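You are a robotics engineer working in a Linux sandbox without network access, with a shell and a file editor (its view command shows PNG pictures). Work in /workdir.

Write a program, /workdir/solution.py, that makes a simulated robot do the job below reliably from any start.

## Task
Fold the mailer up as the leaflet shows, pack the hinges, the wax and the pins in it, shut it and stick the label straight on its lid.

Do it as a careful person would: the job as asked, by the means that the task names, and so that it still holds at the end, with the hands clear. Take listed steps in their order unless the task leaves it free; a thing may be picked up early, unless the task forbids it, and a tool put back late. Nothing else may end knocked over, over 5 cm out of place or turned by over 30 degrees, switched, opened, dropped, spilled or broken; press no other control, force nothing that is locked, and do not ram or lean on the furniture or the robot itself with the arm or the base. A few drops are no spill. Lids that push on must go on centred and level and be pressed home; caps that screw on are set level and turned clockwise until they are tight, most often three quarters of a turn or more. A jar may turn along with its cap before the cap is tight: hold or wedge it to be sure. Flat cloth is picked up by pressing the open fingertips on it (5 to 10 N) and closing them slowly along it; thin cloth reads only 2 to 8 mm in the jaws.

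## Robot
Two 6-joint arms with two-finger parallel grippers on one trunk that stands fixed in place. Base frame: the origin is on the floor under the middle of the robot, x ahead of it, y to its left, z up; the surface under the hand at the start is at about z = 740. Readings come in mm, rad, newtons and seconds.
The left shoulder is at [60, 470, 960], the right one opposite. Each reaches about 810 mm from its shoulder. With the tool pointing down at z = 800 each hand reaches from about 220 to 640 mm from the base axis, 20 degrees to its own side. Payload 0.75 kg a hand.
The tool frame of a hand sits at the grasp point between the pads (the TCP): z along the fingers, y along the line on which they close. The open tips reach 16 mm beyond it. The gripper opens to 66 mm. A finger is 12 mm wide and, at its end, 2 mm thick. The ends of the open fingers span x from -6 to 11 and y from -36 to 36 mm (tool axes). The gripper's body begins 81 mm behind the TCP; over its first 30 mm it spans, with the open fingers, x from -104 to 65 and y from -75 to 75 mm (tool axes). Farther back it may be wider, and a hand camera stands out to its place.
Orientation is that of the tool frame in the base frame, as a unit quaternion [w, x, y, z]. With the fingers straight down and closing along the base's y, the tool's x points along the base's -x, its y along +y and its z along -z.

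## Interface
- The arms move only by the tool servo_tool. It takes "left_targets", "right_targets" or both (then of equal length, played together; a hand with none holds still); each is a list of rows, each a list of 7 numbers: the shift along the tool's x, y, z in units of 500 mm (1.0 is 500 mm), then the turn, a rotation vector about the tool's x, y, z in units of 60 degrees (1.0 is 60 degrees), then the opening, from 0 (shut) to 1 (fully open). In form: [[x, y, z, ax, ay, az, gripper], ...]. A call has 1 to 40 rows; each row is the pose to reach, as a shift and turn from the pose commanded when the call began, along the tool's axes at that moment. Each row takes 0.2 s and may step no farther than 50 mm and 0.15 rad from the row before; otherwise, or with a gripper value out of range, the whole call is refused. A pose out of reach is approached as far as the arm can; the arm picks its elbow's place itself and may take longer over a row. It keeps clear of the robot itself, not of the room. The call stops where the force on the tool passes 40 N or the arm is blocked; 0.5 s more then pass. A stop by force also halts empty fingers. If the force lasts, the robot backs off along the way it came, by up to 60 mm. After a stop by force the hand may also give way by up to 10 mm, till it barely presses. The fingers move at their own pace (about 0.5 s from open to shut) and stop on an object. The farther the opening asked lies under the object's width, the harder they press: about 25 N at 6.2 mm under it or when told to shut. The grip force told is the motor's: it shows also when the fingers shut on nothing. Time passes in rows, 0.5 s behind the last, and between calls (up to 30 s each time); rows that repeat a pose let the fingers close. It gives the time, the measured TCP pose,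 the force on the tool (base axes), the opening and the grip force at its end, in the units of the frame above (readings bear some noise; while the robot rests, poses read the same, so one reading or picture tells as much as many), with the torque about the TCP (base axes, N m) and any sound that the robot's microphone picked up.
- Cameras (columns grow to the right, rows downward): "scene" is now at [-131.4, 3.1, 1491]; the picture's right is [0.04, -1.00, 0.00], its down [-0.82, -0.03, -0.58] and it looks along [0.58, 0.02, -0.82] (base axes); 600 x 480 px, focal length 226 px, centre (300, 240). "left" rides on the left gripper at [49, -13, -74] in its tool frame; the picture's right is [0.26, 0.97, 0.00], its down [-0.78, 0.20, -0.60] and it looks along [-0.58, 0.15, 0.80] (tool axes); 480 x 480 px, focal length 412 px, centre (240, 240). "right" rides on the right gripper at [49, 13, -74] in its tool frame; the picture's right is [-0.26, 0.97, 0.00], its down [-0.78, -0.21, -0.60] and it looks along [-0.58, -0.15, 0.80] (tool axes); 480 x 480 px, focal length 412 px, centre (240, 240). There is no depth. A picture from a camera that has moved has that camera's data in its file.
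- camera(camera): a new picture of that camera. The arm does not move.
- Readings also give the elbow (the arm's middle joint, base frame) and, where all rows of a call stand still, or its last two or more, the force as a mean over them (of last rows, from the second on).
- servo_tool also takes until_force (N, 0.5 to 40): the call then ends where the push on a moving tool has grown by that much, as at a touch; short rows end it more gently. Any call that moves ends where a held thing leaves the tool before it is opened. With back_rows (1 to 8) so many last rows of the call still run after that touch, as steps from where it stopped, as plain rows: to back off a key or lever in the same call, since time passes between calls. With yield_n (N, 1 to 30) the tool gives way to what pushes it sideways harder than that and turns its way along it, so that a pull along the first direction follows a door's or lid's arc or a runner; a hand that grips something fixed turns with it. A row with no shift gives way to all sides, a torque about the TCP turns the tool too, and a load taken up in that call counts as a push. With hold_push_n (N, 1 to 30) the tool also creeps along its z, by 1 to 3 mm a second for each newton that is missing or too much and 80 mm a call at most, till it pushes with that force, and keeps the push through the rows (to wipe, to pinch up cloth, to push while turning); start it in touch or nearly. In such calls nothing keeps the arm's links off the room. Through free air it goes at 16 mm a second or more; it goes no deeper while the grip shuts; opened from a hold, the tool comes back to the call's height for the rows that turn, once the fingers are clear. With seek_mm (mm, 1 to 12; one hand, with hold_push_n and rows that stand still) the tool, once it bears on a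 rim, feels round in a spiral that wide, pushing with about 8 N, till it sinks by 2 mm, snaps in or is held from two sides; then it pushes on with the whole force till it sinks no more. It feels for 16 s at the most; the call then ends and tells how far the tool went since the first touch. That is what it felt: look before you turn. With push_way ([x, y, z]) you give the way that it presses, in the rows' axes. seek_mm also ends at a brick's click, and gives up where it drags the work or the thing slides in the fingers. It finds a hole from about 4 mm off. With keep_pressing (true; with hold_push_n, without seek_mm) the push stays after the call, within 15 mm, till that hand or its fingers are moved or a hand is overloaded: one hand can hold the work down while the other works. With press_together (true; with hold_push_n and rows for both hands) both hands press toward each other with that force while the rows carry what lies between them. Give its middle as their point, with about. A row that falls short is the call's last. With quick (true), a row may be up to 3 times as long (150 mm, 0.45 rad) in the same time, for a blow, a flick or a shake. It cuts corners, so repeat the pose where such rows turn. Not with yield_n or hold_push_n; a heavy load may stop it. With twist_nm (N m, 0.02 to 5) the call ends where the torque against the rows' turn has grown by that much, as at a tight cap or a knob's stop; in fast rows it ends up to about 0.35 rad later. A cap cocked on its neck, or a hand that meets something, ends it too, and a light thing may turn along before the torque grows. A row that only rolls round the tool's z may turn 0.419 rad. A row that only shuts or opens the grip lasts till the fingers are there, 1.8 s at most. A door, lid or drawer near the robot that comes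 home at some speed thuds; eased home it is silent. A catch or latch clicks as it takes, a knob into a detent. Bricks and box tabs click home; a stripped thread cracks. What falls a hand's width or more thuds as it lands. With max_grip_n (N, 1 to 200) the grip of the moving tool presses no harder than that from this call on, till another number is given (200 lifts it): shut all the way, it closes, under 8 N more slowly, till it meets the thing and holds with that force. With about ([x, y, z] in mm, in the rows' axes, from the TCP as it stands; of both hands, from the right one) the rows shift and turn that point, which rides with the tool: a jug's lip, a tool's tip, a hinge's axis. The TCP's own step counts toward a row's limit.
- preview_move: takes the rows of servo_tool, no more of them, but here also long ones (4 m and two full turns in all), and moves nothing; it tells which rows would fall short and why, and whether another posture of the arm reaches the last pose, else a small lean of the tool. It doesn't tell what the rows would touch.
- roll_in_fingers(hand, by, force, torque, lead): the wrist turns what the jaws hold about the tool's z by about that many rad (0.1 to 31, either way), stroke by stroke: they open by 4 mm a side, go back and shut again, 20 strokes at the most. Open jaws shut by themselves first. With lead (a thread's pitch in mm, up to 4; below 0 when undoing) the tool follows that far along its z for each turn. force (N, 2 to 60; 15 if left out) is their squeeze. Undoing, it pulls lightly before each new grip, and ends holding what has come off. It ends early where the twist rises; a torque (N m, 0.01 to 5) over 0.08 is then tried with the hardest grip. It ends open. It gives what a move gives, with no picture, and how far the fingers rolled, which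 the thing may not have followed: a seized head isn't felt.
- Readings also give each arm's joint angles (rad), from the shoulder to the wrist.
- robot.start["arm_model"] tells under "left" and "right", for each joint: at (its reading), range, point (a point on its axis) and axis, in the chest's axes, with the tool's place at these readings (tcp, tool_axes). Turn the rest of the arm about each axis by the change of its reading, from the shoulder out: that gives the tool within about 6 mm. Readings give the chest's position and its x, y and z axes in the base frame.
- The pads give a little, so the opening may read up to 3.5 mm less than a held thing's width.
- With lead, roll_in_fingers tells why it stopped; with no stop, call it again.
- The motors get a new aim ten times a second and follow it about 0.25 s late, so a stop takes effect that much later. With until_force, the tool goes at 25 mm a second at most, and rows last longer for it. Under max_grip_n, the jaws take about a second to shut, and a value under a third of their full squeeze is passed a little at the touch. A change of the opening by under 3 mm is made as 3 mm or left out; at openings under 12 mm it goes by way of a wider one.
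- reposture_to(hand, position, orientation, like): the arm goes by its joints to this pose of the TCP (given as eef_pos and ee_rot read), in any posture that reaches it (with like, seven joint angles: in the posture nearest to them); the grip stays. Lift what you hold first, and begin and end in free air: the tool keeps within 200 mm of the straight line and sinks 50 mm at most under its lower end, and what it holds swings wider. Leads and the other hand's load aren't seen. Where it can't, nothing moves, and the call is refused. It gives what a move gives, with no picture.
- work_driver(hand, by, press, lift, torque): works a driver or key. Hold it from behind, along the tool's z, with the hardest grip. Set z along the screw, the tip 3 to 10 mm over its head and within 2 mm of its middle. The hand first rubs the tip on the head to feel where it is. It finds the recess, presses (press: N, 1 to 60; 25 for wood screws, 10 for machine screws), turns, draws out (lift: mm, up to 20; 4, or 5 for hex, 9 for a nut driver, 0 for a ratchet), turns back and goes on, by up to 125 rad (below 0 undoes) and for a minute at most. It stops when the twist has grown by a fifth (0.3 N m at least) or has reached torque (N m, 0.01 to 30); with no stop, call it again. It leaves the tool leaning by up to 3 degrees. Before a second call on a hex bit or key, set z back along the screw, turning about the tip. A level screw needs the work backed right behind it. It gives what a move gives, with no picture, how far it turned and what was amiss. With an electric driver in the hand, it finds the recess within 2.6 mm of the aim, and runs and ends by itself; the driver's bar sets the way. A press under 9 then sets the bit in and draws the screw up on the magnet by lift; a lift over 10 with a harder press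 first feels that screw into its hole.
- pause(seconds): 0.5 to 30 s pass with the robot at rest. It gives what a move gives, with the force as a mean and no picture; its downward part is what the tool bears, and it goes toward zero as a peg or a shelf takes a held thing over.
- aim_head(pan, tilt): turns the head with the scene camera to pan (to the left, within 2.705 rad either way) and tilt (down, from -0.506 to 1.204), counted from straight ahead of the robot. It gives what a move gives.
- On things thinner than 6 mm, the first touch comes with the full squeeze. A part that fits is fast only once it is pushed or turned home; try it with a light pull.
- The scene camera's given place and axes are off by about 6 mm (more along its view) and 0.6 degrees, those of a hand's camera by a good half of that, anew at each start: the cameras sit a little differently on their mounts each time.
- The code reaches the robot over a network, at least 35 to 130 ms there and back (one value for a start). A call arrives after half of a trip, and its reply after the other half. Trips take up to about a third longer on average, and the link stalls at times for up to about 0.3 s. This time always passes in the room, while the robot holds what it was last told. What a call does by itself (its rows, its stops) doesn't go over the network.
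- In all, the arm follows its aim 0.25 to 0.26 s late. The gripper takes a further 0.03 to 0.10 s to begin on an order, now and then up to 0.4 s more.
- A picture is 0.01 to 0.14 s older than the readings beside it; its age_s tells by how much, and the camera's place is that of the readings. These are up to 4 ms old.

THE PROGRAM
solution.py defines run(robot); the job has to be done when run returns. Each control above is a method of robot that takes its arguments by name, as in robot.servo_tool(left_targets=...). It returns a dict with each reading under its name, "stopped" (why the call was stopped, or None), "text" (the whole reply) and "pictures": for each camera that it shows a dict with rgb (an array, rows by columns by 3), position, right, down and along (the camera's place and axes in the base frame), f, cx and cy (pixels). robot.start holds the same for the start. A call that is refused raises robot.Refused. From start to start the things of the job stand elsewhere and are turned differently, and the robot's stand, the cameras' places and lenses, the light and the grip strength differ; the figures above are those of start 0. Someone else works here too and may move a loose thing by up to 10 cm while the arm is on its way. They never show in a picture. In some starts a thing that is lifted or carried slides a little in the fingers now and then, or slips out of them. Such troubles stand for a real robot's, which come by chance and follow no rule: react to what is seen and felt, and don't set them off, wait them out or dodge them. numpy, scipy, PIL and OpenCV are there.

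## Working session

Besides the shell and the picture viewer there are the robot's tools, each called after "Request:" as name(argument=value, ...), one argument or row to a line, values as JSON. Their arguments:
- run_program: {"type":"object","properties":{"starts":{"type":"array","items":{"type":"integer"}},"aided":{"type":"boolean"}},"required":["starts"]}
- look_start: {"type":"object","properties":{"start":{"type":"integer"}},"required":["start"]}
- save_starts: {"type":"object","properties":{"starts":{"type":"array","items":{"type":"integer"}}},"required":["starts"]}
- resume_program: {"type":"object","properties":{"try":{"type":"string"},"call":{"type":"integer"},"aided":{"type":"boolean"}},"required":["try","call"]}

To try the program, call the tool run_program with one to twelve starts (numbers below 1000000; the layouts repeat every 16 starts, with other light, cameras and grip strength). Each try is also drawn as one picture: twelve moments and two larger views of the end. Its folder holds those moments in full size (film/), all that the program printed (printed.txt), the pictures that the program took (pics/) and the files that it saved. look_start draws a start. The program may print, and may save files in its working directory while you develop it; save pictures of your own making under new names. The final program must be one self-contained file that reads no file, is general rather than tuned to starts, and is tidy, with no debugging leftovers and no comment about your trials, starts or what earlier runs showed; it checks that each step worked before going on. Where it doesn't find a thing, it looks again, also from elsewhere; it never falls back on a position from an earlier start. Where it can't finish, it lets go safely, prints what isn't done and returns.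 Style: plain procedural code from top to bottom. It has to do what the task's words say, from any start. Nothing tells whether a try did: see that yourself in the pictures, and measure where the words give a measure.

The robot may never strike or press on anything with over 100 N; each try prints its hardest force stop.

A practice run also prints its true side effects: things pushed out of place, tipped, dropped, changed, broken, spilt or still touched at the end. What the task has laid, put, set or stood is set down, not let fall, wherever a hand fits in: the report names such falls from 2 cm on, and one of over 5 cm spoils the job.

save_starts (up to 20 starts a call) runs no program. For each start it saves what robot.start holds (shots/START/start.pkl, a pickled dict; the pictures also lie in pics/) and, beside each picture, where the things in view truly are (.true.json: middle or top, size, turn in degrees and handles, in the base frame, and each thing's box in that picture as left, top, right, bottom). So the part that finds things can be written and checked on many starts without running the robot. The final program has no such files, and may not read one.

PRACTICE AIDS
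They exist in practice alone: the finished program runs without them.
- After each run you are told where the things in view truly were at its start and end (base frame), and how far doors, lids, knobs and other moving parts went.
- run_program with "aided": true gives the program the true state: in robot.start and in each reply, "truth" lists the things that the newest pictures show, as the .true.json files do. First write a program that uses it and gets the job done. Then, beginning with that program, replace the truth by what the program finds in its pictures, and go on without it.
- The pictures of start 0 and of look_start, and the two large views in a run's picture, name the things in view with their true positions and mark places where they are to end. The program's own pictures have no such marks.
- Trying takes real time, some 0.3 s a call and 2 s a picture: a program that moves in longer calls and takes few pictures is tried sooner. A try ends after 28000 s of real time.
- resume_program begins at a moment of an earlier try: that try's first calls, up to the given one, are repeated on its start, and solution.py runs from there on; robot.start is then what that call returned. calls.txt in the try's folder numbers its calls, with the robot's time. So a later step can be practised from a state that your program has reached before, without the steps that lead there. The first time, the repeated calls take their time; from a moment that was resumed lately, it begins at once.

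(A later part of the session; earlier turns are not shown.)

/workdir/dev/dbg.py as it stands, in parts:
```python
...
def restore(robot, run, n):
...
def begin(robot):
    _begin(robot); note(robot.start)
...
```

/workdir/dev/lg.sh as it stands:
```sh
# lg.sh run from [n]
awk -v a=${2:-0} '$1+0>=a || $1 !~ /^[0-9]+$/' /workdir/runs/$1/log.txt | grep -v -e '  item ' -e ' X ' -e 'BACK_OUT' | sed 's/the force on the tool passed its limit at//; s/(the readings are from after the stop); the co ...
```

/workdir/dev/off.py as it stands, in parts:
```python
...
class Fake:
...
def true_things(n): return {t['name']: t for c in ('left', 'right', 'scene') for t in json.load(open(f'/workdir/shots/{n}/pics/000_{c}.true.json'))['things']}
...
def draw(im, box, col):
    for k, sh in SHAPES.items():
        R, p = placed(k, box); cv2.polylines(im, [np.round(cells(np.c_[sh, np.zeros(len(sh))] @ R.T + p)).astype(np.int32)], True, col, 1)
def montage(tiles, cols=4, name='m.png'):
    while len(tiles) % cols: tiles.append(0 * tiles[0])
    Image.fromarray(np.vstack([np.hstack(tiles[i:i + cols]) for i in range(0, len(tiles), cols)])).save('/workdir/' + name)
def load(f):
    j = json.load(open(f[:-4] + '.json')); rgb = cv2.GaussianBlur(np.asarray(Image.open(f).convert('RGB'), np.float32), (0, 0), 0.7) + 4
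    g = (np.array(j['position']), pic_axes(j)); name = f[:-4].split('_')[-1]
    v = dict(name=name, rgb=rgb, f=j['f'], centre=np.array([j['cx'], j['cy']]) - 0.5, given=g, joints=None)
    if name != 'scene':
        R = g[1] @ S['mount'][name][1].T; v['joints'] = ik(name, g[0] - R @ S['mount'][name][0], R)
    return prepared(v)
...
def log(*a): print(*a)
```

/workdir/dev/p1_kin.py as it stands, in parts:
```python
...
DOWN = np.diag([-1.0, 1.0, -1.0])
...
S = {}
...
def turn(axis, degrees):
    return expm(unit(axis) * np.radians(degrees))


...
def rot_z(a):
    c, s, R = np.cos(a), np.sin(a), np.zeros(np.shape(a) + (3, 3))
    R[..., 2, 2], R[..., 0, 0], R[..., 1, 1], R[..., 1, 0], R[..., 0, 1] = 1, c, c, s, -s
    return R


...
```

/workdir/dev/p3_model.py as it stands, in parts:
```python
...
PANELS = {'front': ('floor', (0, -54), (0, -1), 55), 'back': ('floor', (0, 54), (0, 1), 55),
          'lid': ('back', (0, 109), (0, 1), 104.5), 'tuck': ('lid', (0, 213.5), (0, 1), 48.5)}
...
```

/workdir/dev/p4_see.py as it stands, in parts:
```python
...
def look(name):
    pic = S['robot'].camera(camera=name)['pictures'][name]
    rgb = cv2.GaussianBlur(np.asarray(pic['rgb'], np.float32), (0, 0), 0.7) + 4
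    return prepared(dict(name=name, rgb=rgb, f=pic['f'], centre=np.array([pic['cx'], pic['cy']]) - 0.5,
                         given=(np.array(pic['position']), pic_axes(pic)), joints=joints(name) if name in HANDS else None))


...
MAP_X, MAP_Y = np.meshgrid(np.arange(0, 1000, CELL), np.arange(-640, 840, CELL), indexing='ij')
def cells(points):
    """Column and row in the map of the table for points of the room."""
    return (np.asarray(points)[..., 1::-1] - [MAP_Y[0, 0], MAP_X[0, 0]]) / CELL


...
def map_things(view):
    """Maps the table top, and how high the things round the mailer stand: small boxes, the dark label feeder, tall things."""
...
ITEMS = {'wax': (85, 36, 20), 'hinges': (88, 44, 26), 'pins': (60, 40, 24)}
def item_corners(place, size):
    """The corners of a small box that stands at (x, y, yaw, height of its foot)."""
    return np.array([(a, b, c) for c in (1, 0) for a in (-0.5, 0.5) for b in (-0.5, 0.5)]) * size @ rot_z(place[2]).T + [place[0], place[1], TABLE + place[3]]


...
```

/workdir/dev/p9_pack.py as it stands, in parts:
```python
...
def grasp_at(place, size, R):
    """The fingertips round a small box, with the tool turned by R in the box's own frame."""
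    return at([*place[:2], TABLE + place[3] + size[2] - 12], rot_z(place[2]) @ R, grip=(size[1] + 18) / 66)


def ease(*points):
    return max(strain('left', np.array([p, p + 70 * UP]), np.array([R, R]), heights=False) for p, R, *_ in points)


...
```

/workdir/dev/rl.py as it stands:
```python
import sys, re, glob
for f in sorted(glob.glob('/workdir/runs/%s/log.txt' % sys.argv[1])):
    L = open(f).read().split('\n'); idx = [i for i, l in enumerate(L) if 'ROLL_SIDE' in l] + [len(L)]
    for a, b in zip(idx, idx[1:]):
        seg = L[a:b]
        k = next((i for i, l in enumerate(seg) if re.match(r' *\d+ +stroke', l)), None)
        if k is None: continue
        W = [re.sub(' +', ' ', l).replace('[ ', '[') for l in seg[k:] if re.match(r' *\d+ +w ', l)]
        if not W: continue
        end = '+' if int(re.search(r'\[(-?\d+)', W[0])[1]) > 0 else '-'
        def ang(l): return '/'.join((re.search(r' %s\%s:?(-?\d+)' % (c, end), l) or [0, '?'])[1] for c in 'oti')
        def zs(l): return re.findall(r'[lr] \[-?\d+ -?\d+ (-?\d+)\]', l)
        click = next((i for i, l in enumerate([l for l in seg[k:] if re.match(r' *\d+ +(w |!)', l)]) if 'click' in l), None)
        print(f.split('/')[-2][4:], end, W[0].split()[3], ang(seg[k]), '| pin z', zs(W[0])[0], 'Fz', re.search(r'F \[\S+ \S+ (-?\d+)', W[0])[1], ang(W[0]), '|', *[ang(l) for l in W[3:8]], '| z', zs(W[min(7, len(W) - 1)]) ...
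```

```bash
cd /workdir; sh dev/lg.sh 114_start35 535 30 200; sh dev/lg.sh 114_start41 240 20 200; grep " label " runs/114_start35/log.txt; ls runs/114_start35/film runs/114_start41/film | tr '\n' ' '
```

```text
 539 seen r [ 0.2 -4.2 -0.5] [0.6, 0.8] (383 -70 158) front:72 back:89 lid:-41 tuck:21 be-:-37 be+:-37 
 539 PINCH_UP ['inner-', 'inner+'] t=1406
 542 route 15 [320. 0. -90.]
 542 slide jaws 14 l 15/15 [320. 0. -90.]
 548 grip l 2.8 13.3
 559 seen r [ 1.1 -4. -0.2] [0.8, 0.9] (320 4 -89) front:72 back:83 lid:-41 tuck:21 be-:-37 be+:-37 
 559 by left 0.73
 578 seen r [ 1.1 -3. -0. ] [0.9, 0.8] (323 1 -88) front:72 back:83 lid:-41 tuck:21 be-:-37 i-:16 be+:-37 
 578 PINCH_UP ['inner+'] t=1531
 578 by right 0.80
 580 ! row 12 (right hand): 40 N []
 591 seen l [ 0.6 -3.9 -0.2] [0.8, 0.7] (323 1 -88) front:72 back:83 lid:-41 tuck:21 be-:-37 i-:16 be+:-37 
 591 PINCH_UP ['inner+'] t=1559
 591 by right 0.80
 596 ! row 1 (right hand): 49 N []
 605 seen r [ 1.3 -3.4 -0. ] [0.9, 0.9] (323 1 -88) front:72 back:83 lid:-41 tuck:21 be-:-37 i-:16 be+:-37 
 605 PINCH_UP ['inner+'] t=1588
 605 by right 0.80
 608 ! row 1 (right hand): 40 N []
 617 seen r [ 0.9 -4.1 0.1] [0.9, 0.9] (323 1 -88) front:72 back:83 lid:-41 tuck:21 be-:-37 i-:16 be+:-37 
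 621 END t=1626 (323 1 -88) front:72 back:83 lid:-41 tuck:21 be-:-37 i-:16 be+:-37 ('label', array([281.8, 46.2, 75. ]), 27, 0)
 242 route 25 [ 365. 75. -165.]
 242 slide jaws 10 l 21/25 [380. 90. 165.]
 248 grip l 2.2 16.7
 258 seen l [-6.7 -0.9 -0.4] [0.9, 0.7] (386 94 166) back:86 lid:-35 tuck:19 be-:-38 be+:-38 
 261 route 4 [ 365. 75. -165.]
 261 slide jaws 3 r 4/4 [ 365. 75. -165.]
 266 grip r 2.2 17.3
 278 seen l [-6.3 -1.2 -0.4] [0.8, 0.7] (373 76 -165) back:86 lid:-35 tuck:20 be-:-38 be+:-38 
 278 by left 0.35
 294 UNSEEN l [-40.3 24.8 24.6] [] (383 62 -166 t29) front:11 back:72 lid:-41 tuck:20 be-:-31 be+:-37 o+:-4 
 301 UNSEEN r [ 0.6 4.3 -14.9] [] (384 61 -166 t29) front:11 back:72 lid:-41 tuck:20 be-?-31 be+:-37 o+:-4 
 308 UNSEEN r [ 47.4 -54.1 -62.1] [] (384 61 -166 t29) front:11 back:72 lid:-41 tuck:20 be-?-31 be+:-37 o+:-4 
 315 UNSEEN r [ 49.2 35.9 -96.2] [] (385 61 -166 t29) front:11 back:72 lid:-41 tuck:20 be-:-30 be+:-37 o+:-4 
 316 END t=911 (385 61 -166 t29) front:11 back:72 lid:-41 tuck:20 be-:-30 be+:-37 o+:-4 ('label', array([ 51. , 266.6, 75. ]), 92, 0)
 140  label [ 378.2 -281.6  -61.2] (array([-0.8, -2.6]), np.float64(-0.2)) 8
runs/114_start35/film: 00_0s.png 01_84s.png 02_131s.png 03_226s.png 04_324s.png 05_518s.png 06_634s.png 07_753s.png 08_946s.png 09_1264s.png 10_1389s.png 11_1583s.png  runs/114_start41/film: 00_0s.png 01_42s.png 02_109s.png 03_133s.png 04_170s.png 05_252s.png 06_326s.png 07_475s.png 08_551s.png 09_645s.png 10_755s.png 11_826s.png 
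```

```bash
cd /workdir; python - <<'E'
from PIL import Image
import glob
fs = ['runs/114_start35/film/11_1583s.png', 'runs/114_start41/film/10_755s.png', 'runs/114_start41/film/11_826s.png']
ims = [Image.open(f).convert('RGB') for f in fs]
print(ims[0].size)
w, h = ims[0].size
out = Image.new('RGB', (1500, 450))
for i, im in enumerate(ims): out.paste(im.crop((int(w*.33), int(h*.3), int(w*.75), int(h*.77))).resize((500, 450), Image.LANCZOS), (500*i, 0))
out.save('m.png')
E
sed -n 279,294p runs/114_start41/calls.txt | tr '\n' ';'; sed -n 579,584p runs/114_start35/calls.txt | tr '\n' ';'
```

```text
(640, 400)
279 715.0 s servo_tool;280 715.7 s servo_tool;281 716.5 s servo_tool;282 717.3 s servo_tool;283 718.6 s servo_tool;284 719.6 s servo_tool;285 721.2 s servo_tool;286 726.8 s servo_tool;287 730.2 s servo_tool;288 731.3 s pause;289 732.5 s servo_tool;290 734.0 s servo_tool;291 738.0 s servo_tool;292 738.1 s camera;293 743.5 s servo_tool;294 743.5 s camera;579 1446.7 s servo_tool;580 1449.8 s servo_tool;581 1450.6 s servo_tool;582 1452.8 s servo_tool;583 1454.2 s servo_tool;584 1455.0 s reposture_to;
```

View /workdir/m.png

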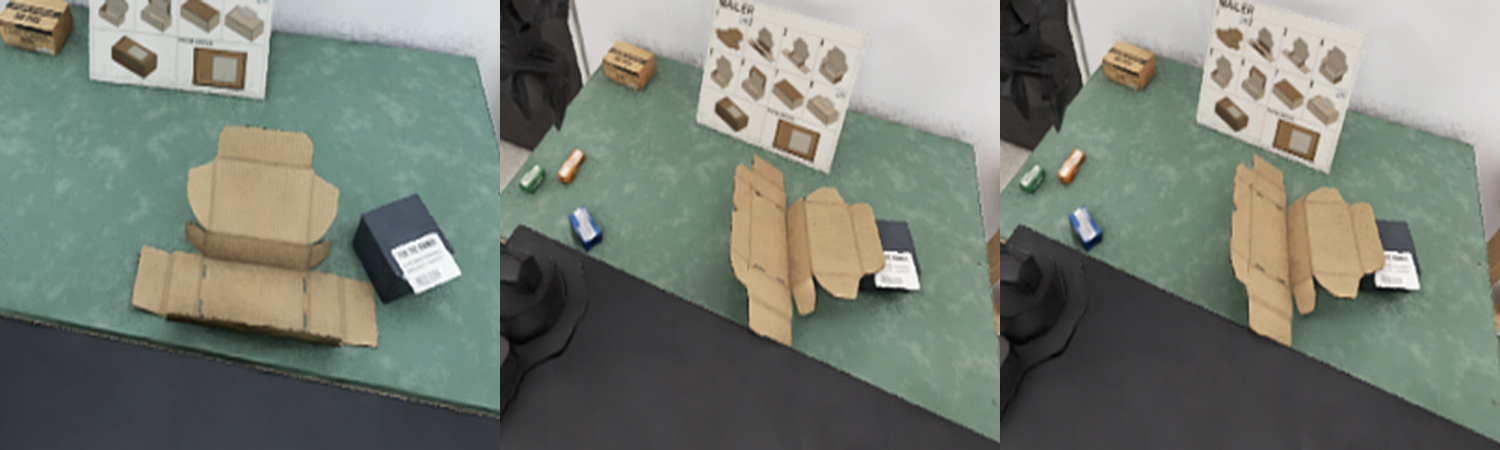

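```bash
cd /workdir; cat dev/why.py | head -30; cat > dev/j6.py <<'E'
exec(open('/workdir/dev/off.py').read())
tiles = []
for run_, n in (('114_start36', 149), ('114_start36', 844), ('114_start35', 578)):
    begin(Fake(0)); restore(NoRobot, run_, n)
    im = np.dstack([S['heights'].clip(0, 85) * 3, S['bulk'].clip(0, 85) * 3, S['table'] * 100]).astype(np.uint8); im = np.ascontiguousarray(im)
    draw(im, S['box'], (255, 255, 255))
    for it in S['items'].values(): cv2.polylines(im, [np.round(cells(item_corners(*it)[[0, 1, 3, 2]])).astype(np.int32)], True, (255, 0, 0))
    tiles.append(cv2.resize(im[::-1, ::-1], None, fx=1.4, fy=1.4, interpolation=cv2.INTER_NEAREST))
    print(S['items'])
montage(tiles, 3)
E
python dev/j6.py; ls runs/114_start36/pics/*scene.png | head -5
```

```text
def why(h, way, place):
    pts = room(way, dict(S['box'], x=place[0], y=place[1], yaw=np.radians(place[2])))
    p, R = np.array([x[0] for x in pts]), np.array([x[1] for x in pts])
    q = ik(h, p, R) - S['cal'][h][:6]; wrist = p - 200 * R[..., 2] - shoulder(h)
    over = np.array([(np.hypot(wrist[..., 0], wrist[..., 1]) - 500) / (80 + 0.25 * np.minimum(wrist[..., 2] + 15, 0)), (np.linalg.norm(wrist, axis=-1) - 530) / 60,
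            (q[..., 2] - 2.3) / 0.5, (np.abs(q[..., 3]) - 1.5) / 1.2, (q[..., 4] - 1.6) / 0.45, (0.8 - q[..., 4]) / 0.55, (np.abs(q[..., 5]) - 2.2) / 0.65])
    names = ['radius', 'dist', 'elbow', 'q4', 'q5hi', 'q5lo', 'q6']
    return '%.2f ' % strain(h, p, R) + ' '.join('%s@%d=%.2f' % (n, o.argmax(), o.max()) for n, o in zip(names, over) if o.max() > 0.6) + ' q6 %d..%d' % tuple(np.degrees([q[:, 5].min(), q[:, 5].max()]))
{'wax': (array([529.2, 623.7,  -0. ,   0. ]), (85, 36, 20)), 'hinges': (array([400.7, 620. ,   3.1,   0. ]), (88, 44, 26)), 'pins': (array([583.6, 240.4,   1.7,   0. ]), (60, 24, 40))}
{'wax': (array([364.5, 116.6,   1.3,   3. ]), (85, 36, 20)), 'hinges': (array([407.8, 106.4,   1.3,   3. ]), (88, 44, 26)), 'pins': (array([583.6, 240.4,   1.7,   0. ]), (60, 24, 40))}
{'wax': (array([508. , 639. ,  -0.3,   0. ]), (85, 36, 20)), 'hinges': (array([306.4, 550.6,   2.2,   0. ]), (88, 44, 26)), 'pins': (array([401.2, 641.7,   0. ,   0. ]), (60, 40, 24))}
runs/114_start36/pics/000_scene.png
runs/114_start36/pics/009_scene.png
runs/114_start36/pics/049_scene.png
runs/114_start36/pics/050_scene.png
runs/114_start36/pics/058_scene.png
```

View /workdir/m.png

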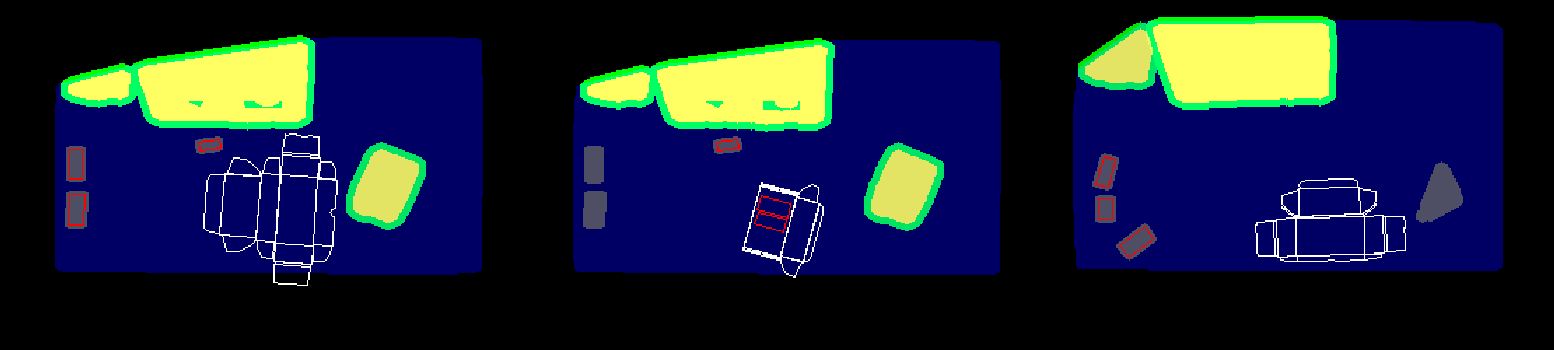

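```bash
cd /workdir; cat > dev/j7.py <<'E'
exec(open('/workdir/dev/off.py').read())
print(list(true_things(4)))
for n in range(16):
    begin(Fake(n)); T = S['T'] = true_things(n); m = T['mailer']
    S['box'] = dict({k: 0.0 for k in PANELS}, x=m['centre'][0], y=m['centre'][1], yaw=np.radians(m['yaw']))
    S['items'] = {k: (np.r_[T[k]['centre'][:2], np.radians(T[k]['yaw']), 0], ITEMS[k]) for k in ITEMS}
    view = look('scene'); map_things(view)
    tall = S['heights'] > 100
    out = []
    for k, (place, size) in S['items'].items():
        turns = [(rot_z(half) @ turn([0, 1, 0], pitch) @ DOWN, abs(pitch) / 100) for half in (0, np.pi) for pitch in (0, -15, 15, -30, 30)]
        e = min(ease(grasp_at(place, size, R)) for R, _ in turns)
        d = np.hypot(MAP_X - place[0], MAP_Y - place[1])[tall].min()
        out.append('%s (%.0f %.0f %.0f) e%.2f d%.0f' % (k[0], *place[:2], np.degrees(place[2]) % 180, e, d))
    F = T['label feeder']; L = T['label']
    print(n, 'leaflet x', MAP_X[tall].min(), *out, rot_z(-np.radians(L['yaw'])) @ (np.array(F['centre']) - L['centre']), F['size'], round(F['yaw'] - L['yaw']))
E
python dev/j7.py
```

```text
['mailer', 'hinges', 'mailer inside', 'wax', 'pins', 'label', 'mailer front wall', 'mailer left front ear', 'mailer left outer wall', 'mailer left wall top', 'mailer back wall', 'mailer left back ear', 'mailer left inner wall', 'mailer right front ear', 'mailer right outer wall', 'label feeder']Traceback (most recent call last):
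  File "/workdir/dev/j7.py", line 13, in <module>
    d = np.hypot(MAP_X - place[0], MAP_Y - place[1])[tall].min()
    return umr_minimum(a, axis, None, out, keepdims, initial, where)
ValueError: zero-size array to reduction operation minimum which has no identity
```

```bash
cd /workdir; cat > dev/j7.py <<'E'
exec(open('/workdir/dev/off.py').read())
seen = set()
for r in sorted(glob.glob('/workdir/runs/11[01234]_*'))[::-1]:
    n = int(r.split('start')[1]) % 16
    L = [l for l in open(r + '/log.txt') if 'CLEAR_TABLE' in l]
    if n in seen or not L: continue
    seen.add(n); begin(Fake(n)); restore(NoRobot, r.split('/')[-1], int(L[0].split()[0])); T = true_things(n)
    S['items'] = {k: (np.r_[T[k]['centre'][:2], np.radians(T[k]['yaw']), 0], ITEMS[k]) for k in ITEMS}
    tall = S['heights'] > 100
    out = []
    for k, (place, size) in S['items'].items():
        turns = [(rot_z(half) @ turn([0, 1, 0], pitch) @ DOWN, abs(pitch) / 100) for half in (0, np.pi) for pitch in (0, -15, 15, -30, 30)]
        e = min(ease(grasp_at(place, size, R)) for R, _ in turns)
        d = np.hypot(MAP_X - place[0], MAP_Y - place[1])[tall].min()
        out.append('%s (%.0f %.0f %.0f) e%.2f d%.0f' % (k[0], *place[:2], np.degrees(place[2]) % 180, e, d))
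    F = T['label feeder']; L = T['label']
    print(n, 'leaflet x', MAP_X[tall].min(), *out, rot_z(-np.radians(L['yaw'])) @ (np.array(F['centre']) - L['centre']), F['size'], round(F['yaw'] - L['yaw']))
E
python dev/j7.py | sort -n
```

```text
Traceback (most recent call last):
  File "/workdir/dev/j7.py", line 16, in <module>
    F = T['label feeder']; L = T['label']
        ~^^^^^^^^^^^^^^^^
KeyError: 'label feeder'
```

```bash
cd /workdir; sed -i "s/F = T\['label feeder'\]; L = T\['label'\]/F = S['T'].get('label feeder'); L = S['T'].get('label')/; s/\*out, rot_z(.*$/*out, *([rot_z(-np.radians(L['yaw'])) @ (np.array(F['centre']) - L['centre']), F['size'], round(F['yaw'] - L['yaw'])] if F and L else []))/" dev/j7.py; python dev/j7.py | sort -n
```

```text
0 leaflet x 660.0 w (566 404 119) e0.00 d106 h (341 455 104) e0.00 d335 p (239 336 27) e0.09 d421
1 leaflet x 652.0 w (565 501 4) e0.10 d194 h (385 534 21) e0.00 d341 p (365 408 164) e0.00 d301 [  0.7  48.  -38. ] [120.0, 118.0, 75.0] 0
2 leaflet x 684.0 w (558 397 50) e0.03 d128 h (579 580 48) e0.16 d223 p (452 448 141) e0.00 d244
3 leaflet x 716.0 w (636 245 26) e0.65 d88 h (301 553 128) e0.00 d436 p (385 406 146) e0.00 d331 [ -0.6  48.4 -38. ] [120.0, 118.0, 75.0] 0
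4 leaflet x 648.0 w (537 420 21) e0.00 d124 h (354 420 55) e0.00 d304 p (606 245 107) e9.00 d50 [  0.3  47.9 -38. ] [120.0, 118.0, 75.0] 0
5 leaflet x 736.0 w (607 484 45) e0.09 d196 h (358 380 4) e0.00 d382 p (469 517 140) e0.00 d325 [ -0.2  47.8 -38. ] [120.0, 118.0, 75.0] 0
6 leaflet x 640.0 w (602 279 115) e9.00 d62 h (371 436 125) e0.00 d310 p (589 410 122) e0.00 d92 [  0.9  47.7 -38. ] [120.0, 118.0, 75.0] 0
7 leaflet x 700.0 w (482 465 97) e0.00 d327 h (320 397 139) e0.00 d425 p (619 186 80) e9.00 d85 [ -0.4  48.8 -38. ] [120.0, 118.0, 75.0] 0
8 leaflet x 724.0 w (438 547 31) e0.00 d432 h (466 449 87) e0.00 d387 p (391 452 157) e0.00 d459 [ -0.3  47.8 -38. ] [120.0, 118.0, 75.0] 0
9 leaflet x 632.0 w (584 463 97) e0.24 d127 h (267 508 62) e0.08 d423 p (488 398 18) e0.00 d178 [ -0.8  48.1 -38. ] [120.0, 118.0, 75.0] 0
10 leaflet x 680.0 w (370 531 25) e0.00 d384 h (634 501 89) e0.92 d190 p (450 401 86) e0.00 d251 [ -0.6  48.  -38. ] [120.0, 118.0, 75.0] 0
11 leaflet x 616.0 w (381 538 115) e0.00 d319 h (301 428 0) e0.00 d336 p (626 502 60) e0.19 d154 [ -0.4  47.4 -38. ] [120.0, 118.0, 75.0] 0
12 leaflet x 616.0 w (459 424 133) e0.00 d207 h (406 556 94) e0.00 d287 p (563 310 112) e0.00 d86 [  0.6  47.9 -38. ] [120.0, 118.0, 75.0] 0
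15 leaflet x 596.0 w (316 451 42) e0.00 d283 h (369 561 147) e0.00 d270 p (492 412 10) e0.61 d104 [  0.8  48.3 -38. ] [120.0, 118.0, 75.0] 0
```

```bash
cd /workdir; python - <<'E'
from PIL import Image
im = Image.open('runs/114_start36/pics/049_scene.png').convert('RGB').crop((150, 60, 450, 240)).resize((1500, 900), Image.BICUBIC); im.save('m.png')
E
python dev/sm.py '114_start3[89]' CLEAR CALIB item,X,nl | cut -c1-150 | grep -v "out of reach"; for s in 38 39; do grep -c "out of reach" runs/114_start$s/log.txt; done
```

```text
== 114_start38 
40 CLEAR_TABLE 
43 item wax [594.6 268.1] 20 (array([ -7.4, -10.9]), -1, [740.0, 760.0], 0) 
47 item hinges [364.9 427.6] 26 (array([-6.1, -8.4]), 0, [740.0, 766.0], 0) 
51 item pins [582.9 399.5] 24 (array([ -6.1, -11.5]), 0, [740.0, 764.0], 0) 
53 shift hinges 0.50 0.24 [402. 640. 770.] 
72 item hinges [400.3 638.8] 26 (array([ -2.7, -10.2]), -1, [740.0, 766.0], 0) 
74 shift pins 0.33 0.60 [286. 640. 768.] 
97 item pins [284.2 640. ] 24 (array([-2.8, -8. ]), -1, [740.0, 764.0], 0) 
114 item? wax 2.7 
116 item wax [488.8 308.2] 20 (array([-7.2, -9.8]), -1, [740.0, 760.0], 0) 
118 shift wax 0.00 0.00 [526. 640. 764.] 
141 item wax [526.8 638.9] 20 (array([ -3.2, -11.1]), 0, [740.0, 760.0], 0)
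== 114_start39 
39 CLEAR_TABLE 
42 item wax [480.4 470.5] 20 (array([-1.6, 5.5]), 0, [740.0, 760.0], 0) 
46 item hinges [319.5 401.2] 26 (array([-0.5, 4.2]), 1, [740.0, 766.0], 0) 
51 item pins [619.3 191.9] 24 (array([0.3, 5.9]), 0, [740.0, 764.0], 0) 
54 shift hinges 0.57 0.27 [402. 580. 770.] 
61 item hinges [318.1 321.5] 26 (array([-0.9, 4.5]), 0, [740.0, 766.0], 0) 
63 shift hinges 0.48 0.27 [402. 580. 770.] 
81 item hinges [399.8 578.8] 26 (array([-2.2, 3.8]), 0, [740.0, 766.0], 0) 
100 item pins [522.3 238.8] 24 (array([0.3, 5.8]), 0, [740.0, 764.0], 0) 
102 shift pins 0.20 0.00 [534. 588. 768.] 
120 item pins [532.7 588.4] 24 (array([-1.3, 5.4]), 0, [740.0, 764.0], 0)
2
2
```

View /workdir/m.png

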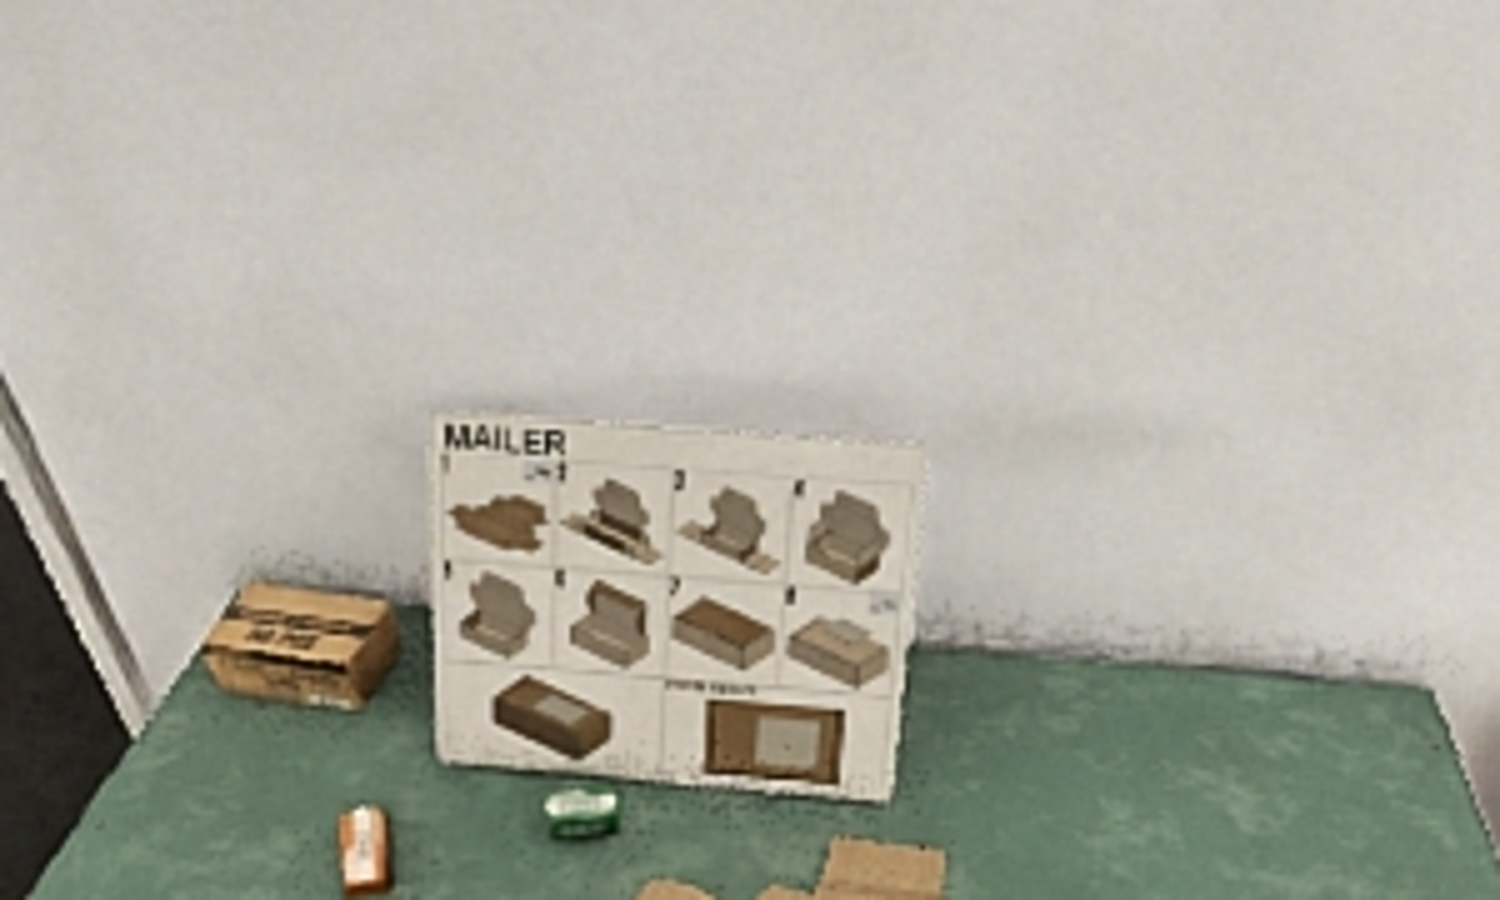

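```bash
cd /workdir; python - <<'E'
import json, numpy as np
j = json.load(open('runs/114_start36/pics/049_scene.json'))
e = np.array(j['position']); A = np.array([j['right'], j['down'], j['along']]).T
def ray(x, y): return A @ [(150 + x / 5 - j['cx']) / j['f'], (60 + y / 5 - j['cy']) / j['f'], 1]
b = [e + ray(*p) * (740 - e[2]) / ray(*p)[2] for p in ((437, 762), (890, 800))]
print(b); u = (b[1] - b[0]) / np.linalg.norm(b[1] - b[0])
for B, p in zip(b, ((430, 413), (928, 438))):
    r = ray(*p); t = ((B - e) @ u) / (r @ u); print(e + t * r - B)
E
grep -h " cal " runs/114_start*/log.txt | cut -c1-150;  sh dev/lg.sh 114_start38 141 30 160
```

```text
[array([667.61335034, 399.60272539, 740.        ]), array([668.76414177, -17.64070061, 740.        ])]
[152.64812733   0.42101599 258.34448323]
[111.9289509    0.30870918 284.09188295]
  40  cal 0.49 [14, 0] [ 0.7  0.1 -0.3 -1.8 -0.7 -1.1] [-0.4 -1.4  0.2] [ 1.3 -5.8 -3.7]
 146  cal 0.52 [0, 0, 14, 0] [-0.9  0.   0.3  3.   0.1  3.7] [ 0.9 -1.6 -2.7] [-2.8 -3.7 -1.8]
  40  cal 0.56 [14, 0] [ 0.2  0.1  0.1  0.1  1.6 -3.5] [-1.1 -1.6 -0.8] [-3.  -5.   6.4]
 157  cal 0.58 [0, 0, 0, 0, 0, 14, 0] [ 1.6  0.1 -0.8 -3.9 -1.9 -3.5] [-5.  -0.3 -2.6] [ 0.6 -0.4  0.8]
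  39  cal 0.43 [13, 0] [-0.2 -0.2  0.   1.7  2.1  2.5] [-0.8 -0.5 -0.8] [ 0.  -0.6 -3.8]
 187  cal 0.45 [0, 0, 0, 0, 0, 14, 0] [ 0.1  0.3  0.   0.5 -0.5 -3.3] [-2.4 -1.6 -0.4] [ 2.  -1.  -0.3]
  41  cal 0.62 [14, 0] [-0.1 -0.2 -0.   1.5 -2.7 -1.2] [-3.1 -0.2  0.1] [-3.1  3.5  6.4]
 137  cal 0.56 [0, 0, 14, 0] [ 0.1  0.1  0.1 -1.4  0.2 -0.2] [ 0.1 -0.4  0.7] [ 1.2  1.8 -1.1]
  38  cal 0.50 [14, 0] [ 0.   0.3 -0.3  0.5 -0.5  6.1] [-0.8  0.8 -0.3] [ 0.2  0.7 -3.3]
 183  cal 0.50 [0, 0, 14, 0] [-0.3 -0.1 -0.2  0.2  2.2 -0.3] [ 1.   0.2 -2.5] [ 1.6 -0.3  1.5]
  40  cal 0.44 [14, 0] [-0.1  0.3 -0.4  1.6  2.1 -1.8] [-0.5 -0.8 -3. ] [ 0.7  3.6 -0.3]
 111  cal 0.49 [0, 0, 14, 0] [-0.4 -0.  -0.4  1.2  3.2  3.2] [-0.3 -3.   0.5] [ 1.1 -1.  -3.1]
  40  cal 0.55 [14, 0] [-0.4  0.1 -0.1  3.8  1.5 -1.7] [-0.6 -1.6 -1.3] [-2.2  2.9 -0.4]
 175  cal 0.56 [0, 0, 14, 0] [-0.2  0.2  0.   1.6 -0.3  0.8] [-2.4 -4.1  0.3] [-5.4  1.2  2.9]
  39  cal 0.45 [14, 0] [ 0.8  0.3 -0.1 -4.3 -0.2 -1.2] [-2.7 -0.2 -1. ] [-1.3 -3.4 -0.8]
 155  cal 0.49 [0, 0, 14, 0] [ 0.5  0.6  0.1 -0.5 -1.3  1.6] [-0.7  1.7  0.2] [-1.7 -0.7 -0.1]
  39  cal 0.53 [14, 0] [ 0.3  0.1 -0.4 -0.3  1.4 -1. ] [-0.6 -1.5  1.4] [ 4.4  1.4 -1.8]
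 127  cal 0.52 [0, 0, 14, 0] [-0.5  0.2  0.1  2.   0.9 -0.8] [-0.5 -1.6 -1.3] [-3.   1.   1.7]
  41  cal 0.52 [14, 0] [ 0.5  0.1 -0.4 -1.6  0.5 -1.3] [-1.4 -0.8  0.9] [-5.1  1.2  6.8]
 139  cal 0.50 [0, 0, 0, 0, 14, 0] [ 1.   0.7 -0.3 -3.7 -0.3  0.4] [-1.2  1.8  0.8] [ 2.7 -0.8 -4.2]
  41  cal 0.45 [13, 0] [ 0.4 -0.2  0.3 -1.7  0.8 -1.8] [-0.9 -1.3 -0.9] [-3.1  3.   1.3]
 184  cal 0.53 [0, 0, 0, 0, 0, 14, 0] [ 0.5  0.  -0.7 -1.5  1.5  2.4] [-1.2  0.7 -3.2] [-3.4  3.6  0.8]
  41  cal 0.56 [14, 0] [ 0.5  0.2 -0.3 -2.  -1.4 -0.6] [-3.  -0.6  0.1] [-1.4 -2.6 -0.9]
 161  cal 0.54 [0, 0, 0, 0, 13, 0] [-0.3 -0.1  0.2  0.4  2.3  1.3] [ 1.5 -0.1 -2.1] [0.7 1.3 0.3]
 141 CALIBRATE right t=280
 175 cal 0.56 [0, 0, 14, 0] [-0.2 0.2 0. 1.6 -0.3 0.8] [-2.4 -4.1 0.3] [-5.4 1.2 2.9]
 178 label [ 391.5 -214.2 -122.2] (array([-3.5, -1.2]), np.float64(-0.2)) 6
 184 seen l [-4.8 -3.5 0.3] [0.9, 0.9] (354 154 -102) 
 184 FOLD_BACK ['back'] t=408
 184 PINCH_UP ['tuck'] t=408
 187 route 17 [380. 15. 22.5]
 187 slide pins 11 l r 13/17 [380. 45. -7.5]
 205 end [-10. -3. -1.] [ -1. -5. -16.] [-1. 0. 2.] [ 4. -6. -1.] [ 1. -1. -10.] [1. 4. 8.]
 211 seen l [-4.8 -2.5 -0.3] [0.8, 0.7] (383 81 -30) 
 213 route 7 [380. 15. 22.5]
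 213 slide pins 34 l r 7/7 [380. 15. 22.5]
 229 end [-11. 2. -0.] [ -2. -0. -15.] [-2. 2. 15.] [ 2. 0. -0.] [ 2. 6. -12.] [ 3. -0. 6.]
 235 seen l [-4.6 -3.2 -0.4] [0.9, 0.9] (378 27 18) 
 235 by left 0.61
 251 seen l [-5.4 -2.9 -0.3] [0.8, 0.7] (383 24 18) 
 251 PINCH_UP ['tuck'] t=619
 251 by left 0.59
 267 seen l [-5.6 -2.8 -0.4] [0.8, 0.8] (394 14 20) 
 267 PINCH_UP ['tuck'] t=656
 267 by left 0.56
 283 seen l [-5. -2.8 0.1] [0.8, 0.8] (392 9 18) 
 285 END t=700 (392 9 18) ('label', array([ -65.7, -212.1, 75. ]), -140, 0)
```

```bash
cd /workdir; python dev/rl.py '11[34]_*' | cut -c1-330
```

```text
start16 - r 88/54/39 | pin z 57 Fz 18 88/66/38 | 90/58/80 91/54/93 89/53/96 89/49/110 90/49/116 | z 46 g17/31 no
start16 - r 90/52/59 | pin z 56 Fz 20 104/60/35 | 108/51/41 108/53/39 108/50/43 108/49/45 107/48/47 | z 46 g0/24 no
start16 + l 103/?/20 | pin z 26 Fz 4 104/1/20 | 57/5/27 68/9/38 76/8/33 91/17/24 90/24/23 | z 28 g21/29 no
start16 + l 97/29/22 | pin z 26 Fz 3 99/29/22 | 62/29/22 64/41/23 66/32/23 90/31/24 90/30/24 | z 31 g20/30 no
start16 + l 96/30/23 | pin z 26 Fz 4 99/30/23 | 62/30/23 62/32/25 63/32/25 94/24/18 96/21/17 | z 26 g19/28 no
start18 - r 87/67/32 | pin z 57 Fz 19 88/73/32 | 90/72/64 90/70/80 88/70/83 90/68/110 90/65/115 | z 38 g18/27 CLICK 15
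start18 + l ?/?/34 | pin z 50 Fz 11 ?/?/? | ?/?/? ?/?/? ?/?/? ?/?/? ?/?/? | z 22 g15/27 no
start18 + l ?/?/37 | pin z 50 Fz 11 ?/?/? | ?/?/? ?/?/? ?/?/? ?/?/? ?/?/? | z 22 g14/28 no
start18 + l ?/?/38 | pin z 49 Fz 14 ?/?/? | ?/?/? ?/?/? ?/?/? ?/?/? ?/?/? | z 24 g14/30 no
start18 + l ?/?/39 | pin z 49 Fz 14 ?/?/? | ?/?/? ?/?/? ?/?/? ?/?/? ?/?/? | z 25 g15/27 no
start25 - l 84/61/35 | pin z 56 Fz 22 88/75/28 | 89/81/53 90/82/68 89/83/69 90/69/111 90/67/113 | z 35 g19/32 CLICK 10
start25 + l 86/65/31 | pin z 55 Fz 20 86/95/16 | 88/98/35 89/98/53 89/98/54 90/80/100 90/77/104 | z 37 g18/33 CLICK 10
start27 + r 87/54/44 | pin z 57 Fz 20 90/57/47 | 92/42/89 92/36/101 89/35/104 89/35/104 89/36/105 | z 53 g17/34 no
start27 + r 93/30/61 | pin z 26 Fz 3 96/30/61 | 52/26/60 58/26/60 66/26/60 80/32/50 80/31/50 | z 31 g24/33 no
start27 + r 92/30/56 | pin z 33 Fz 2 99/30/56 | 52/24/49 54/24/49 58/25/49 69/46/21 69/47/17 | z 35 g21/30 no
start28 - l 87/53/51 | pin z 57 Fz 22 89/69/41 | 90/67/66 90/65/82 90/63/85 89/58/109 90/57/112 | z 42 g20/24 no
start28 - l 91/40/68 | pin z 54 Fz 20 104/37/63 | 110/31/62 110/31/62 110/37/56 109/40/54 109/40/53 | z 46 g0/22 no
start28 - r 96/43/34 | pin z 51 Fz 19 111/43/34 | 120/64/50 121/66/46 121/66/46 122/80/27 120/74/35 | z 32 g0/21 no
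start28 - r 93/44/26 | pin z 50 Fz 15 114/42/26 | 119/66/48 120/64/48 120/64/48 122/82/24 120/74/36 | z 30 g0/22 no
start28 - r 97/43/27 | pin z 50 Fz 18 117/43/27 | 120/64/49 120/66/46 120/69/43 121/68/41 122/89/16 | z 41 g0/21 no
start5 - l 88/26/77 | pin z 55 Fz 18 87/74/42 | 87/76/59 88/75/71 88/74/73 89/72/102 90/69/110 | z 41 g17/15 CLICK 13
start5 + l ?/4/? | pin z 49 Fz 12 ?/?/? | ?/?/? ?/?/? ?/?/? 9/4/32 ?/?/? | z 23 g0/16 no
start5 + l ?/5/34 | pin z 49 Fz 14 ?/?/? | ?/?/? ?/?/? ?/?/? ?/?/? ?/?/? | z 19 g0/16 no
start5 + l ?/5/36 | pin z 49 Fz 15 ?/?/? | ?/?/? ?/?/? ?/?/? ?/?/? ?/?/? | z 19 g0/17 no
start5 + l ?/5/? | pin z 49 Fz 16 ?/?/? | ?/?/? ?/?/? ?/?/? ?/?/? ?/?/? | z 18 g0/16 no
start7 + l 65/10/103 | pin z 59 Fz 20 67/10/104 | 69/10/104 69/10/104 56/7/92 53/9/101 51/9/104 | z 32 g2/33 no
start7 + l 56/5/88 | pin z 78 Fz 3 63/6/91 | 54/6/94 43/6/97 38/4/81 26/5/90 19/8/100 | z 37 g2/33 no
start32 - l 86/48/55 | pin z 55 Fz 19 85/88/24 | 88/91/43 89/97/54 89/97/56 90/74/106 90/71/109 | z 37 g19/28 CLICK 9
start32 + r 84/58/34 | pin z 54 Fz 17 82/90/20 | 86/77/58 89/98/49 89/98/48 90/99/60 89/98/61 | z 46 g17/29 no
start32 + r 62/?/39 | pin z 55 Fz 20 66/?/53 | 68/62/55 68/65/52 45/?/39 50/83/35 51/81/35 | z 43 g2/29 no
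start33 - l 87/60/34 | pin z 54 Fz 19 88/95/20 | 88/97/35 89/98/49 89/98/52 89/98/63 89/96/64 | z 46 g18/33 no
start33 - l 91/60/36 | pin z 55 Fz 28 93/66/35 | 91/76/70 90/82/83 90/82/83 90/68/112 90/65/114 | z 39 g19/31 no
start33 - l 91/55/62 | pin z 30 Fz 1 92/54/62 | 58/28/89 58/24/94 59/16/102 59/13/105 58/14/104 | z 54 g0/25 no
start34 + l 85/59/35 | pin z 56 Fz 18 86/80/26 | 88/92/40 88/93/56 89/93/57 90/72/108 90/72/109 | z 40 g18/31 CLICK 11
start34 - r 86/62/34 | pin z 55 Fz 17 85/93/19 | 88/98/39 89/98/51 89/98/54 90/81/100 90/81/100 | z 37 g19/32 CLICK 6
start36 - l 85/13/92 | pin z 61 Fz 23 90/12/88 | 85/59/79 88/78/75 88/72/81 90/70/110 90/68/112 | z 36 g19/28 CLICK 11
start36 + l 85/60/33 | pin z 54 Fz 20 84/93/16 | 88/91/45 89/98/49 89/98/50 89/71/103 90/72/108 | z 40 g17/28 CLICK 10
start42 - l 87/58/32 | pin z 55 Fz 21 88/87/21 | 89/92/41 90/93/55 90/94/56 90/70/108 90/65/114 | z 38 g18/30 CLICK 10
start42 + l 85/60/34 | pin z 54 Fz 22 83/90/20 | 87/88/47 89/98/50 89/98/50 89/97/64 89/95/65 | z 49 g16/32 no
start42 + l 86/87/35 | pin z 55 Fz 24 91/98/35 | 91/98/39 91/98/52 90/98/55 90/74/106 90/74/106 | z 35 g20/30 CLICK 9
start44 + l 84/62/31 | pin z 55 Fz 19 86/78/27 | 88/88/45 88/90/58 88/90/58 90/69/109 90/67/112 | z 38 g18/33 CLICK 11
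start44 - r 86/61/30 | pin z 55 Fz 17 83/90/19 | 88/98/40 89/98/55 89/98/54 90/78/102 90/77/104 | z 36 g20/31 CLICK 8
```

```bash
cd /workdir; python dev/sm.py "114_start32" ROLL_SIDE 9999 w,by,X,nl | cut -c1-170 | sed 's/\[ /[/g' | awk '/ROLL_SIDE/{n++} n<=2' | tail -52
```

```text
== 114_start32 
670 ROLL_SIDE -, + 
670 SQUARE_UP front, back 
670 by left 0.00 
677 w j l [-100 -3 46] [-5 -3 -4] F [2 3 12] g36/0 | [0 -1] 0 
682 =(406 14 -97) fr92 ba84 fe-74 be-82 
682 by left 0.75 
696 w m l [-225 24 10] [-1 0 0] F [-2 -6 2] g1/0 r [32 -16 1] [2 -2 -1] F [-6 2 17] g0/0 | [1 -1] 1 
716 Sl4N[-4 -1 -3] (406 12 -98) fe-89 be-89 o-86 t-48 i-55 
718 w m l [-80 23 55] [-2 -1 -3] F [-3 -1 19] g0/22 r [34 -15 1] [4 -1 -1] F [-4 1 17] g0/0 | [2 0] 0 o-85 t-88 i-24 
721 w m l [-79 22 54] [-1 -2 -4] F [-2 2 18] g0/23 r [-75 -23 90] [2 1 0] F [6 -3 1] g66/0 | [2 0] 0 o-86 t-92 i-24 
726 w m l [-78 22 54] [0 -2 -4] F [-1 2 18] g0/23 r [-79 -25 61] [-1 -1 1] F [6 -2 2] g66/0 | [2 -1] 0 o-87 t-93 i-24 
728 w m l [-77 23 55] [1 -1 -3] F [0 4 18] g0/22 r [-87 -23 48] [0 1 2] F [8 -2 3] g66/0 | [2 -1] 0 o-88 t-91 i-43 
730 w m l [-76 22 54] [2 -2 -4] F [1 6 16] g0/23 r [-88 -26 32] [-1 -2 -2] F [0 -1 5] g44/3 | [2 -1] 0 o-89 t-97 i-54 
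732 w m l [-79 21 70] [-1 -3 -2] F [2 4 -4] g0/23 r [-90 -30 32] [-3 -6 -2] F [-2 0 4] g42/0 | [1 -3] 1 o-89 t-97 i-56 
734 w m l [-79 21 71] [-1 -3 -1] F [1 3 -3] g0/22 r [-102 -25 37] [-2 -1 8] F [9 -5 13] g20/9 | [-2 0] 1 o-90 t-74 i-106 
736 w j l [-79 21 71] [-1 -3 -1] F [1 2 -3] g0/23 r [-103 -25 37] [-2 -1 8] F [7 -5 13] g19/28 | [-3 0] 1 o-90 t-71 i-109 
738 w j l [-79 22 72] [-1 -2 0] F [1 2 -3] g0/23 r [-103 -24 37] [-2 0 8] F [1 0 11] g20/7 | [-3 0] 1 o-90 t-80 i-101 
739 ! None ['heard: click, click'] 
740 w m l [-79 24 59] [-1 0 1] F [-1 -5 3] g0/23 r [-103 -24 37] [-3 0 8] F [1 0 13] g20/7 | [-3 0] 1 o-90 t-80 i-100 
742 w m l [-81 24 55] [-3 0 -3] F [3 5 15] g0/22 r [-103 -24 37] [-3 0 7] F [0 0 10] g20/7 | [-3 0] 1 o-90 t-81 i-99 
744 w j l [-81 24 55] [-3 0 -3] F [2 5 13] g0/23 r [-99 -25 24] [2 -1 -6] F [0 0 2] g50/0 | [-4 0] 1 o-90 t-90 i-90 
752 =(406 19 -97) ba88 i-88 
752 ROLL_SIDE + 
755 jl5/5>335,-45,-90 
771 =(333 -47 -90) 
774 jr2/2>335,-45,-90 
790 =(334 -46 -90) 
790 by right 0.61 
803 w m r [224 26 11] [1 2 1] F [1 -2 2] g0/22 l [-33 -14 1] [-2 0 -1] F [7 4 16] g0/20 | [1 -1] 0 o-90 t-91 i-88 
820 Sr3N[3 0 -1] (335 -44 -89) o+84 t+58 i+34 
822 w m r [80 24 54] [2 0 -4] F [2 2 17] g0/22 l [-34 -14 1] [-4 0 -1] F [5 3 18] g0/20 | [-1 0] 1 o-90 t-91 i-88 o+82 t+90 i+20 
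825 w m r [80 24 54] [2 0 -4] F [3 0 18] g0/23 l [74 -26 90] [-2 -2 1] F [-7 -4 0] g66/0 | [-1 0] 1 t-91 o+83 t+90 i+19 
830 w m r [79 24 54] [1 0 -4] F [4 0 21] g0/23 l [77 -24 61] [-2 0 2] F [-7 -5 3] g66/0 | [-1 0] 1 t-91 i-88 o+83 t+87 i+27 
832 w m r [78 24 55] [0 0 -3] F [2 0 18] g0/23 l [85 -23 46] [-3 1 0] F [-11 -3 3] g66/0 | [-1 0] 1 i-88 o+86 t+77 i+58 
834 w m r [77 23 53] [-1 -1 -5] F [-3 4 14] g0/23 l [87 -24 37] [0 0 2] F [3 1 7] g43/5 | [-1 0] 1 i-88 o+89 t+98 i+49 
836 w m r [79 23 72] [1 -1 0] F [-2 2 -4] g0/23 l [88 -25 36] [1 -1 2] F [1 1 5] g42/2 | [2 1] -1 i-88 o+89 t+98 i+48 
838 w m r [79 24 73] [1 0 1] F [-2 3 -4] g0/22 l [101 -20 43] [0 4 14] F [-9 -4 16] g22/10 | [9 4] 0 i-88 o+90 t+99 i+60 
840 w j r [79 23 74] [1 -1 2] F [-2 3 -3] g0/23 l [104 -19 46] [3 5 17] F [-6 -3 17] g17/29 | [11 5] 0 i-88 o+89 t+98 i+61 
842 w j r [79 23 74] [1 -1 2] F [-1 2 -3] g0/23 l [104 -19 46] [3 5 17] F [-4 -2 17] g18/9 | [11 5] 0 i-88 o+89 t+98 i+61 
844 w m r [78 26 58] [0 2 0] F [2 -2 3] g0/22 l [104 -19 46] [3 5 17] F [-4 -1 16] g18/8 | [11 5] 0 t-91 o+89 t+98 i+61 
846 w m r [81 23 52] [3 -1 -6] F [0 3 11] g0/22 l [104 -19 46] [3 5 17] F [-3 0 15] g18/8 | [11 5] 0 i-88 o+89 t+98 i+61 
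848 w m r [81 23 52] [3 -1 -6] F [-5 5 11] g0/22 l [104 -19 46] [3 5 17] F [-2 -1 16] g18/8 | [11 5] 0 i-88 o+89 t+98 i+61 
850 w m r [81 23 52] [3 -1 -6] F [-6 5 14] g0/22 l [104 -19 46] [3 5 17] F [0 0 15] g18/8 | [11 5] 0 i-88 o+89 t+98 i+61 
852 w m r [82 22 51] [4 -2 -7] F [-5 5 20] g0/23 l [104 -19 46] [4 5 17] F [-5 -3 15] g19/6 | [11 5] 0 i-88 o+89 t+98 i+61 
854 w m r [82 22 51] [4 -2 -7] F [-5 5 23] g0/23 l [104 -19 46] [4 5 17] F [-4 -3 14] g19/8 | [11 5] 0 i-88 o+89 t+98 i+61 
856 w m r [82 22 51] [4 -2 -7] F [-5 4 26] g0/22 l [105 -19 46] [4 5 17] F [-3 -1 15] g19/7 | [11 5] 0 i-88 o+89 t+98 i+61 
858 w m r [82 22 51] [4 -2 -7] F [-6 3 30] g0/23 l [105 -19 46] [4 5 17] F [-1 -1 14] g19/8 | [12 5] 0 i-88 o+89 t+98 i+61 
860 w m r [82 22 51] [4 -2 -7] F [-6 3 35] g0/22 l [105 -19 46] [4 5 17] F [-1 -1 14] g19/7 | [12 5] 0 i-88 o+89 t+98 i+61 
862 w j r [82 21 51] [4 -3 -7] F [-6 3 34] g0/22 l [97 -21 28] [-4 3 -1] F [2 2 4] g50/0 | [12 4] 0 i-88 o+89 t+98 i+50 
871 =(339 -54 -91) o+50 t+58 i+35 
```

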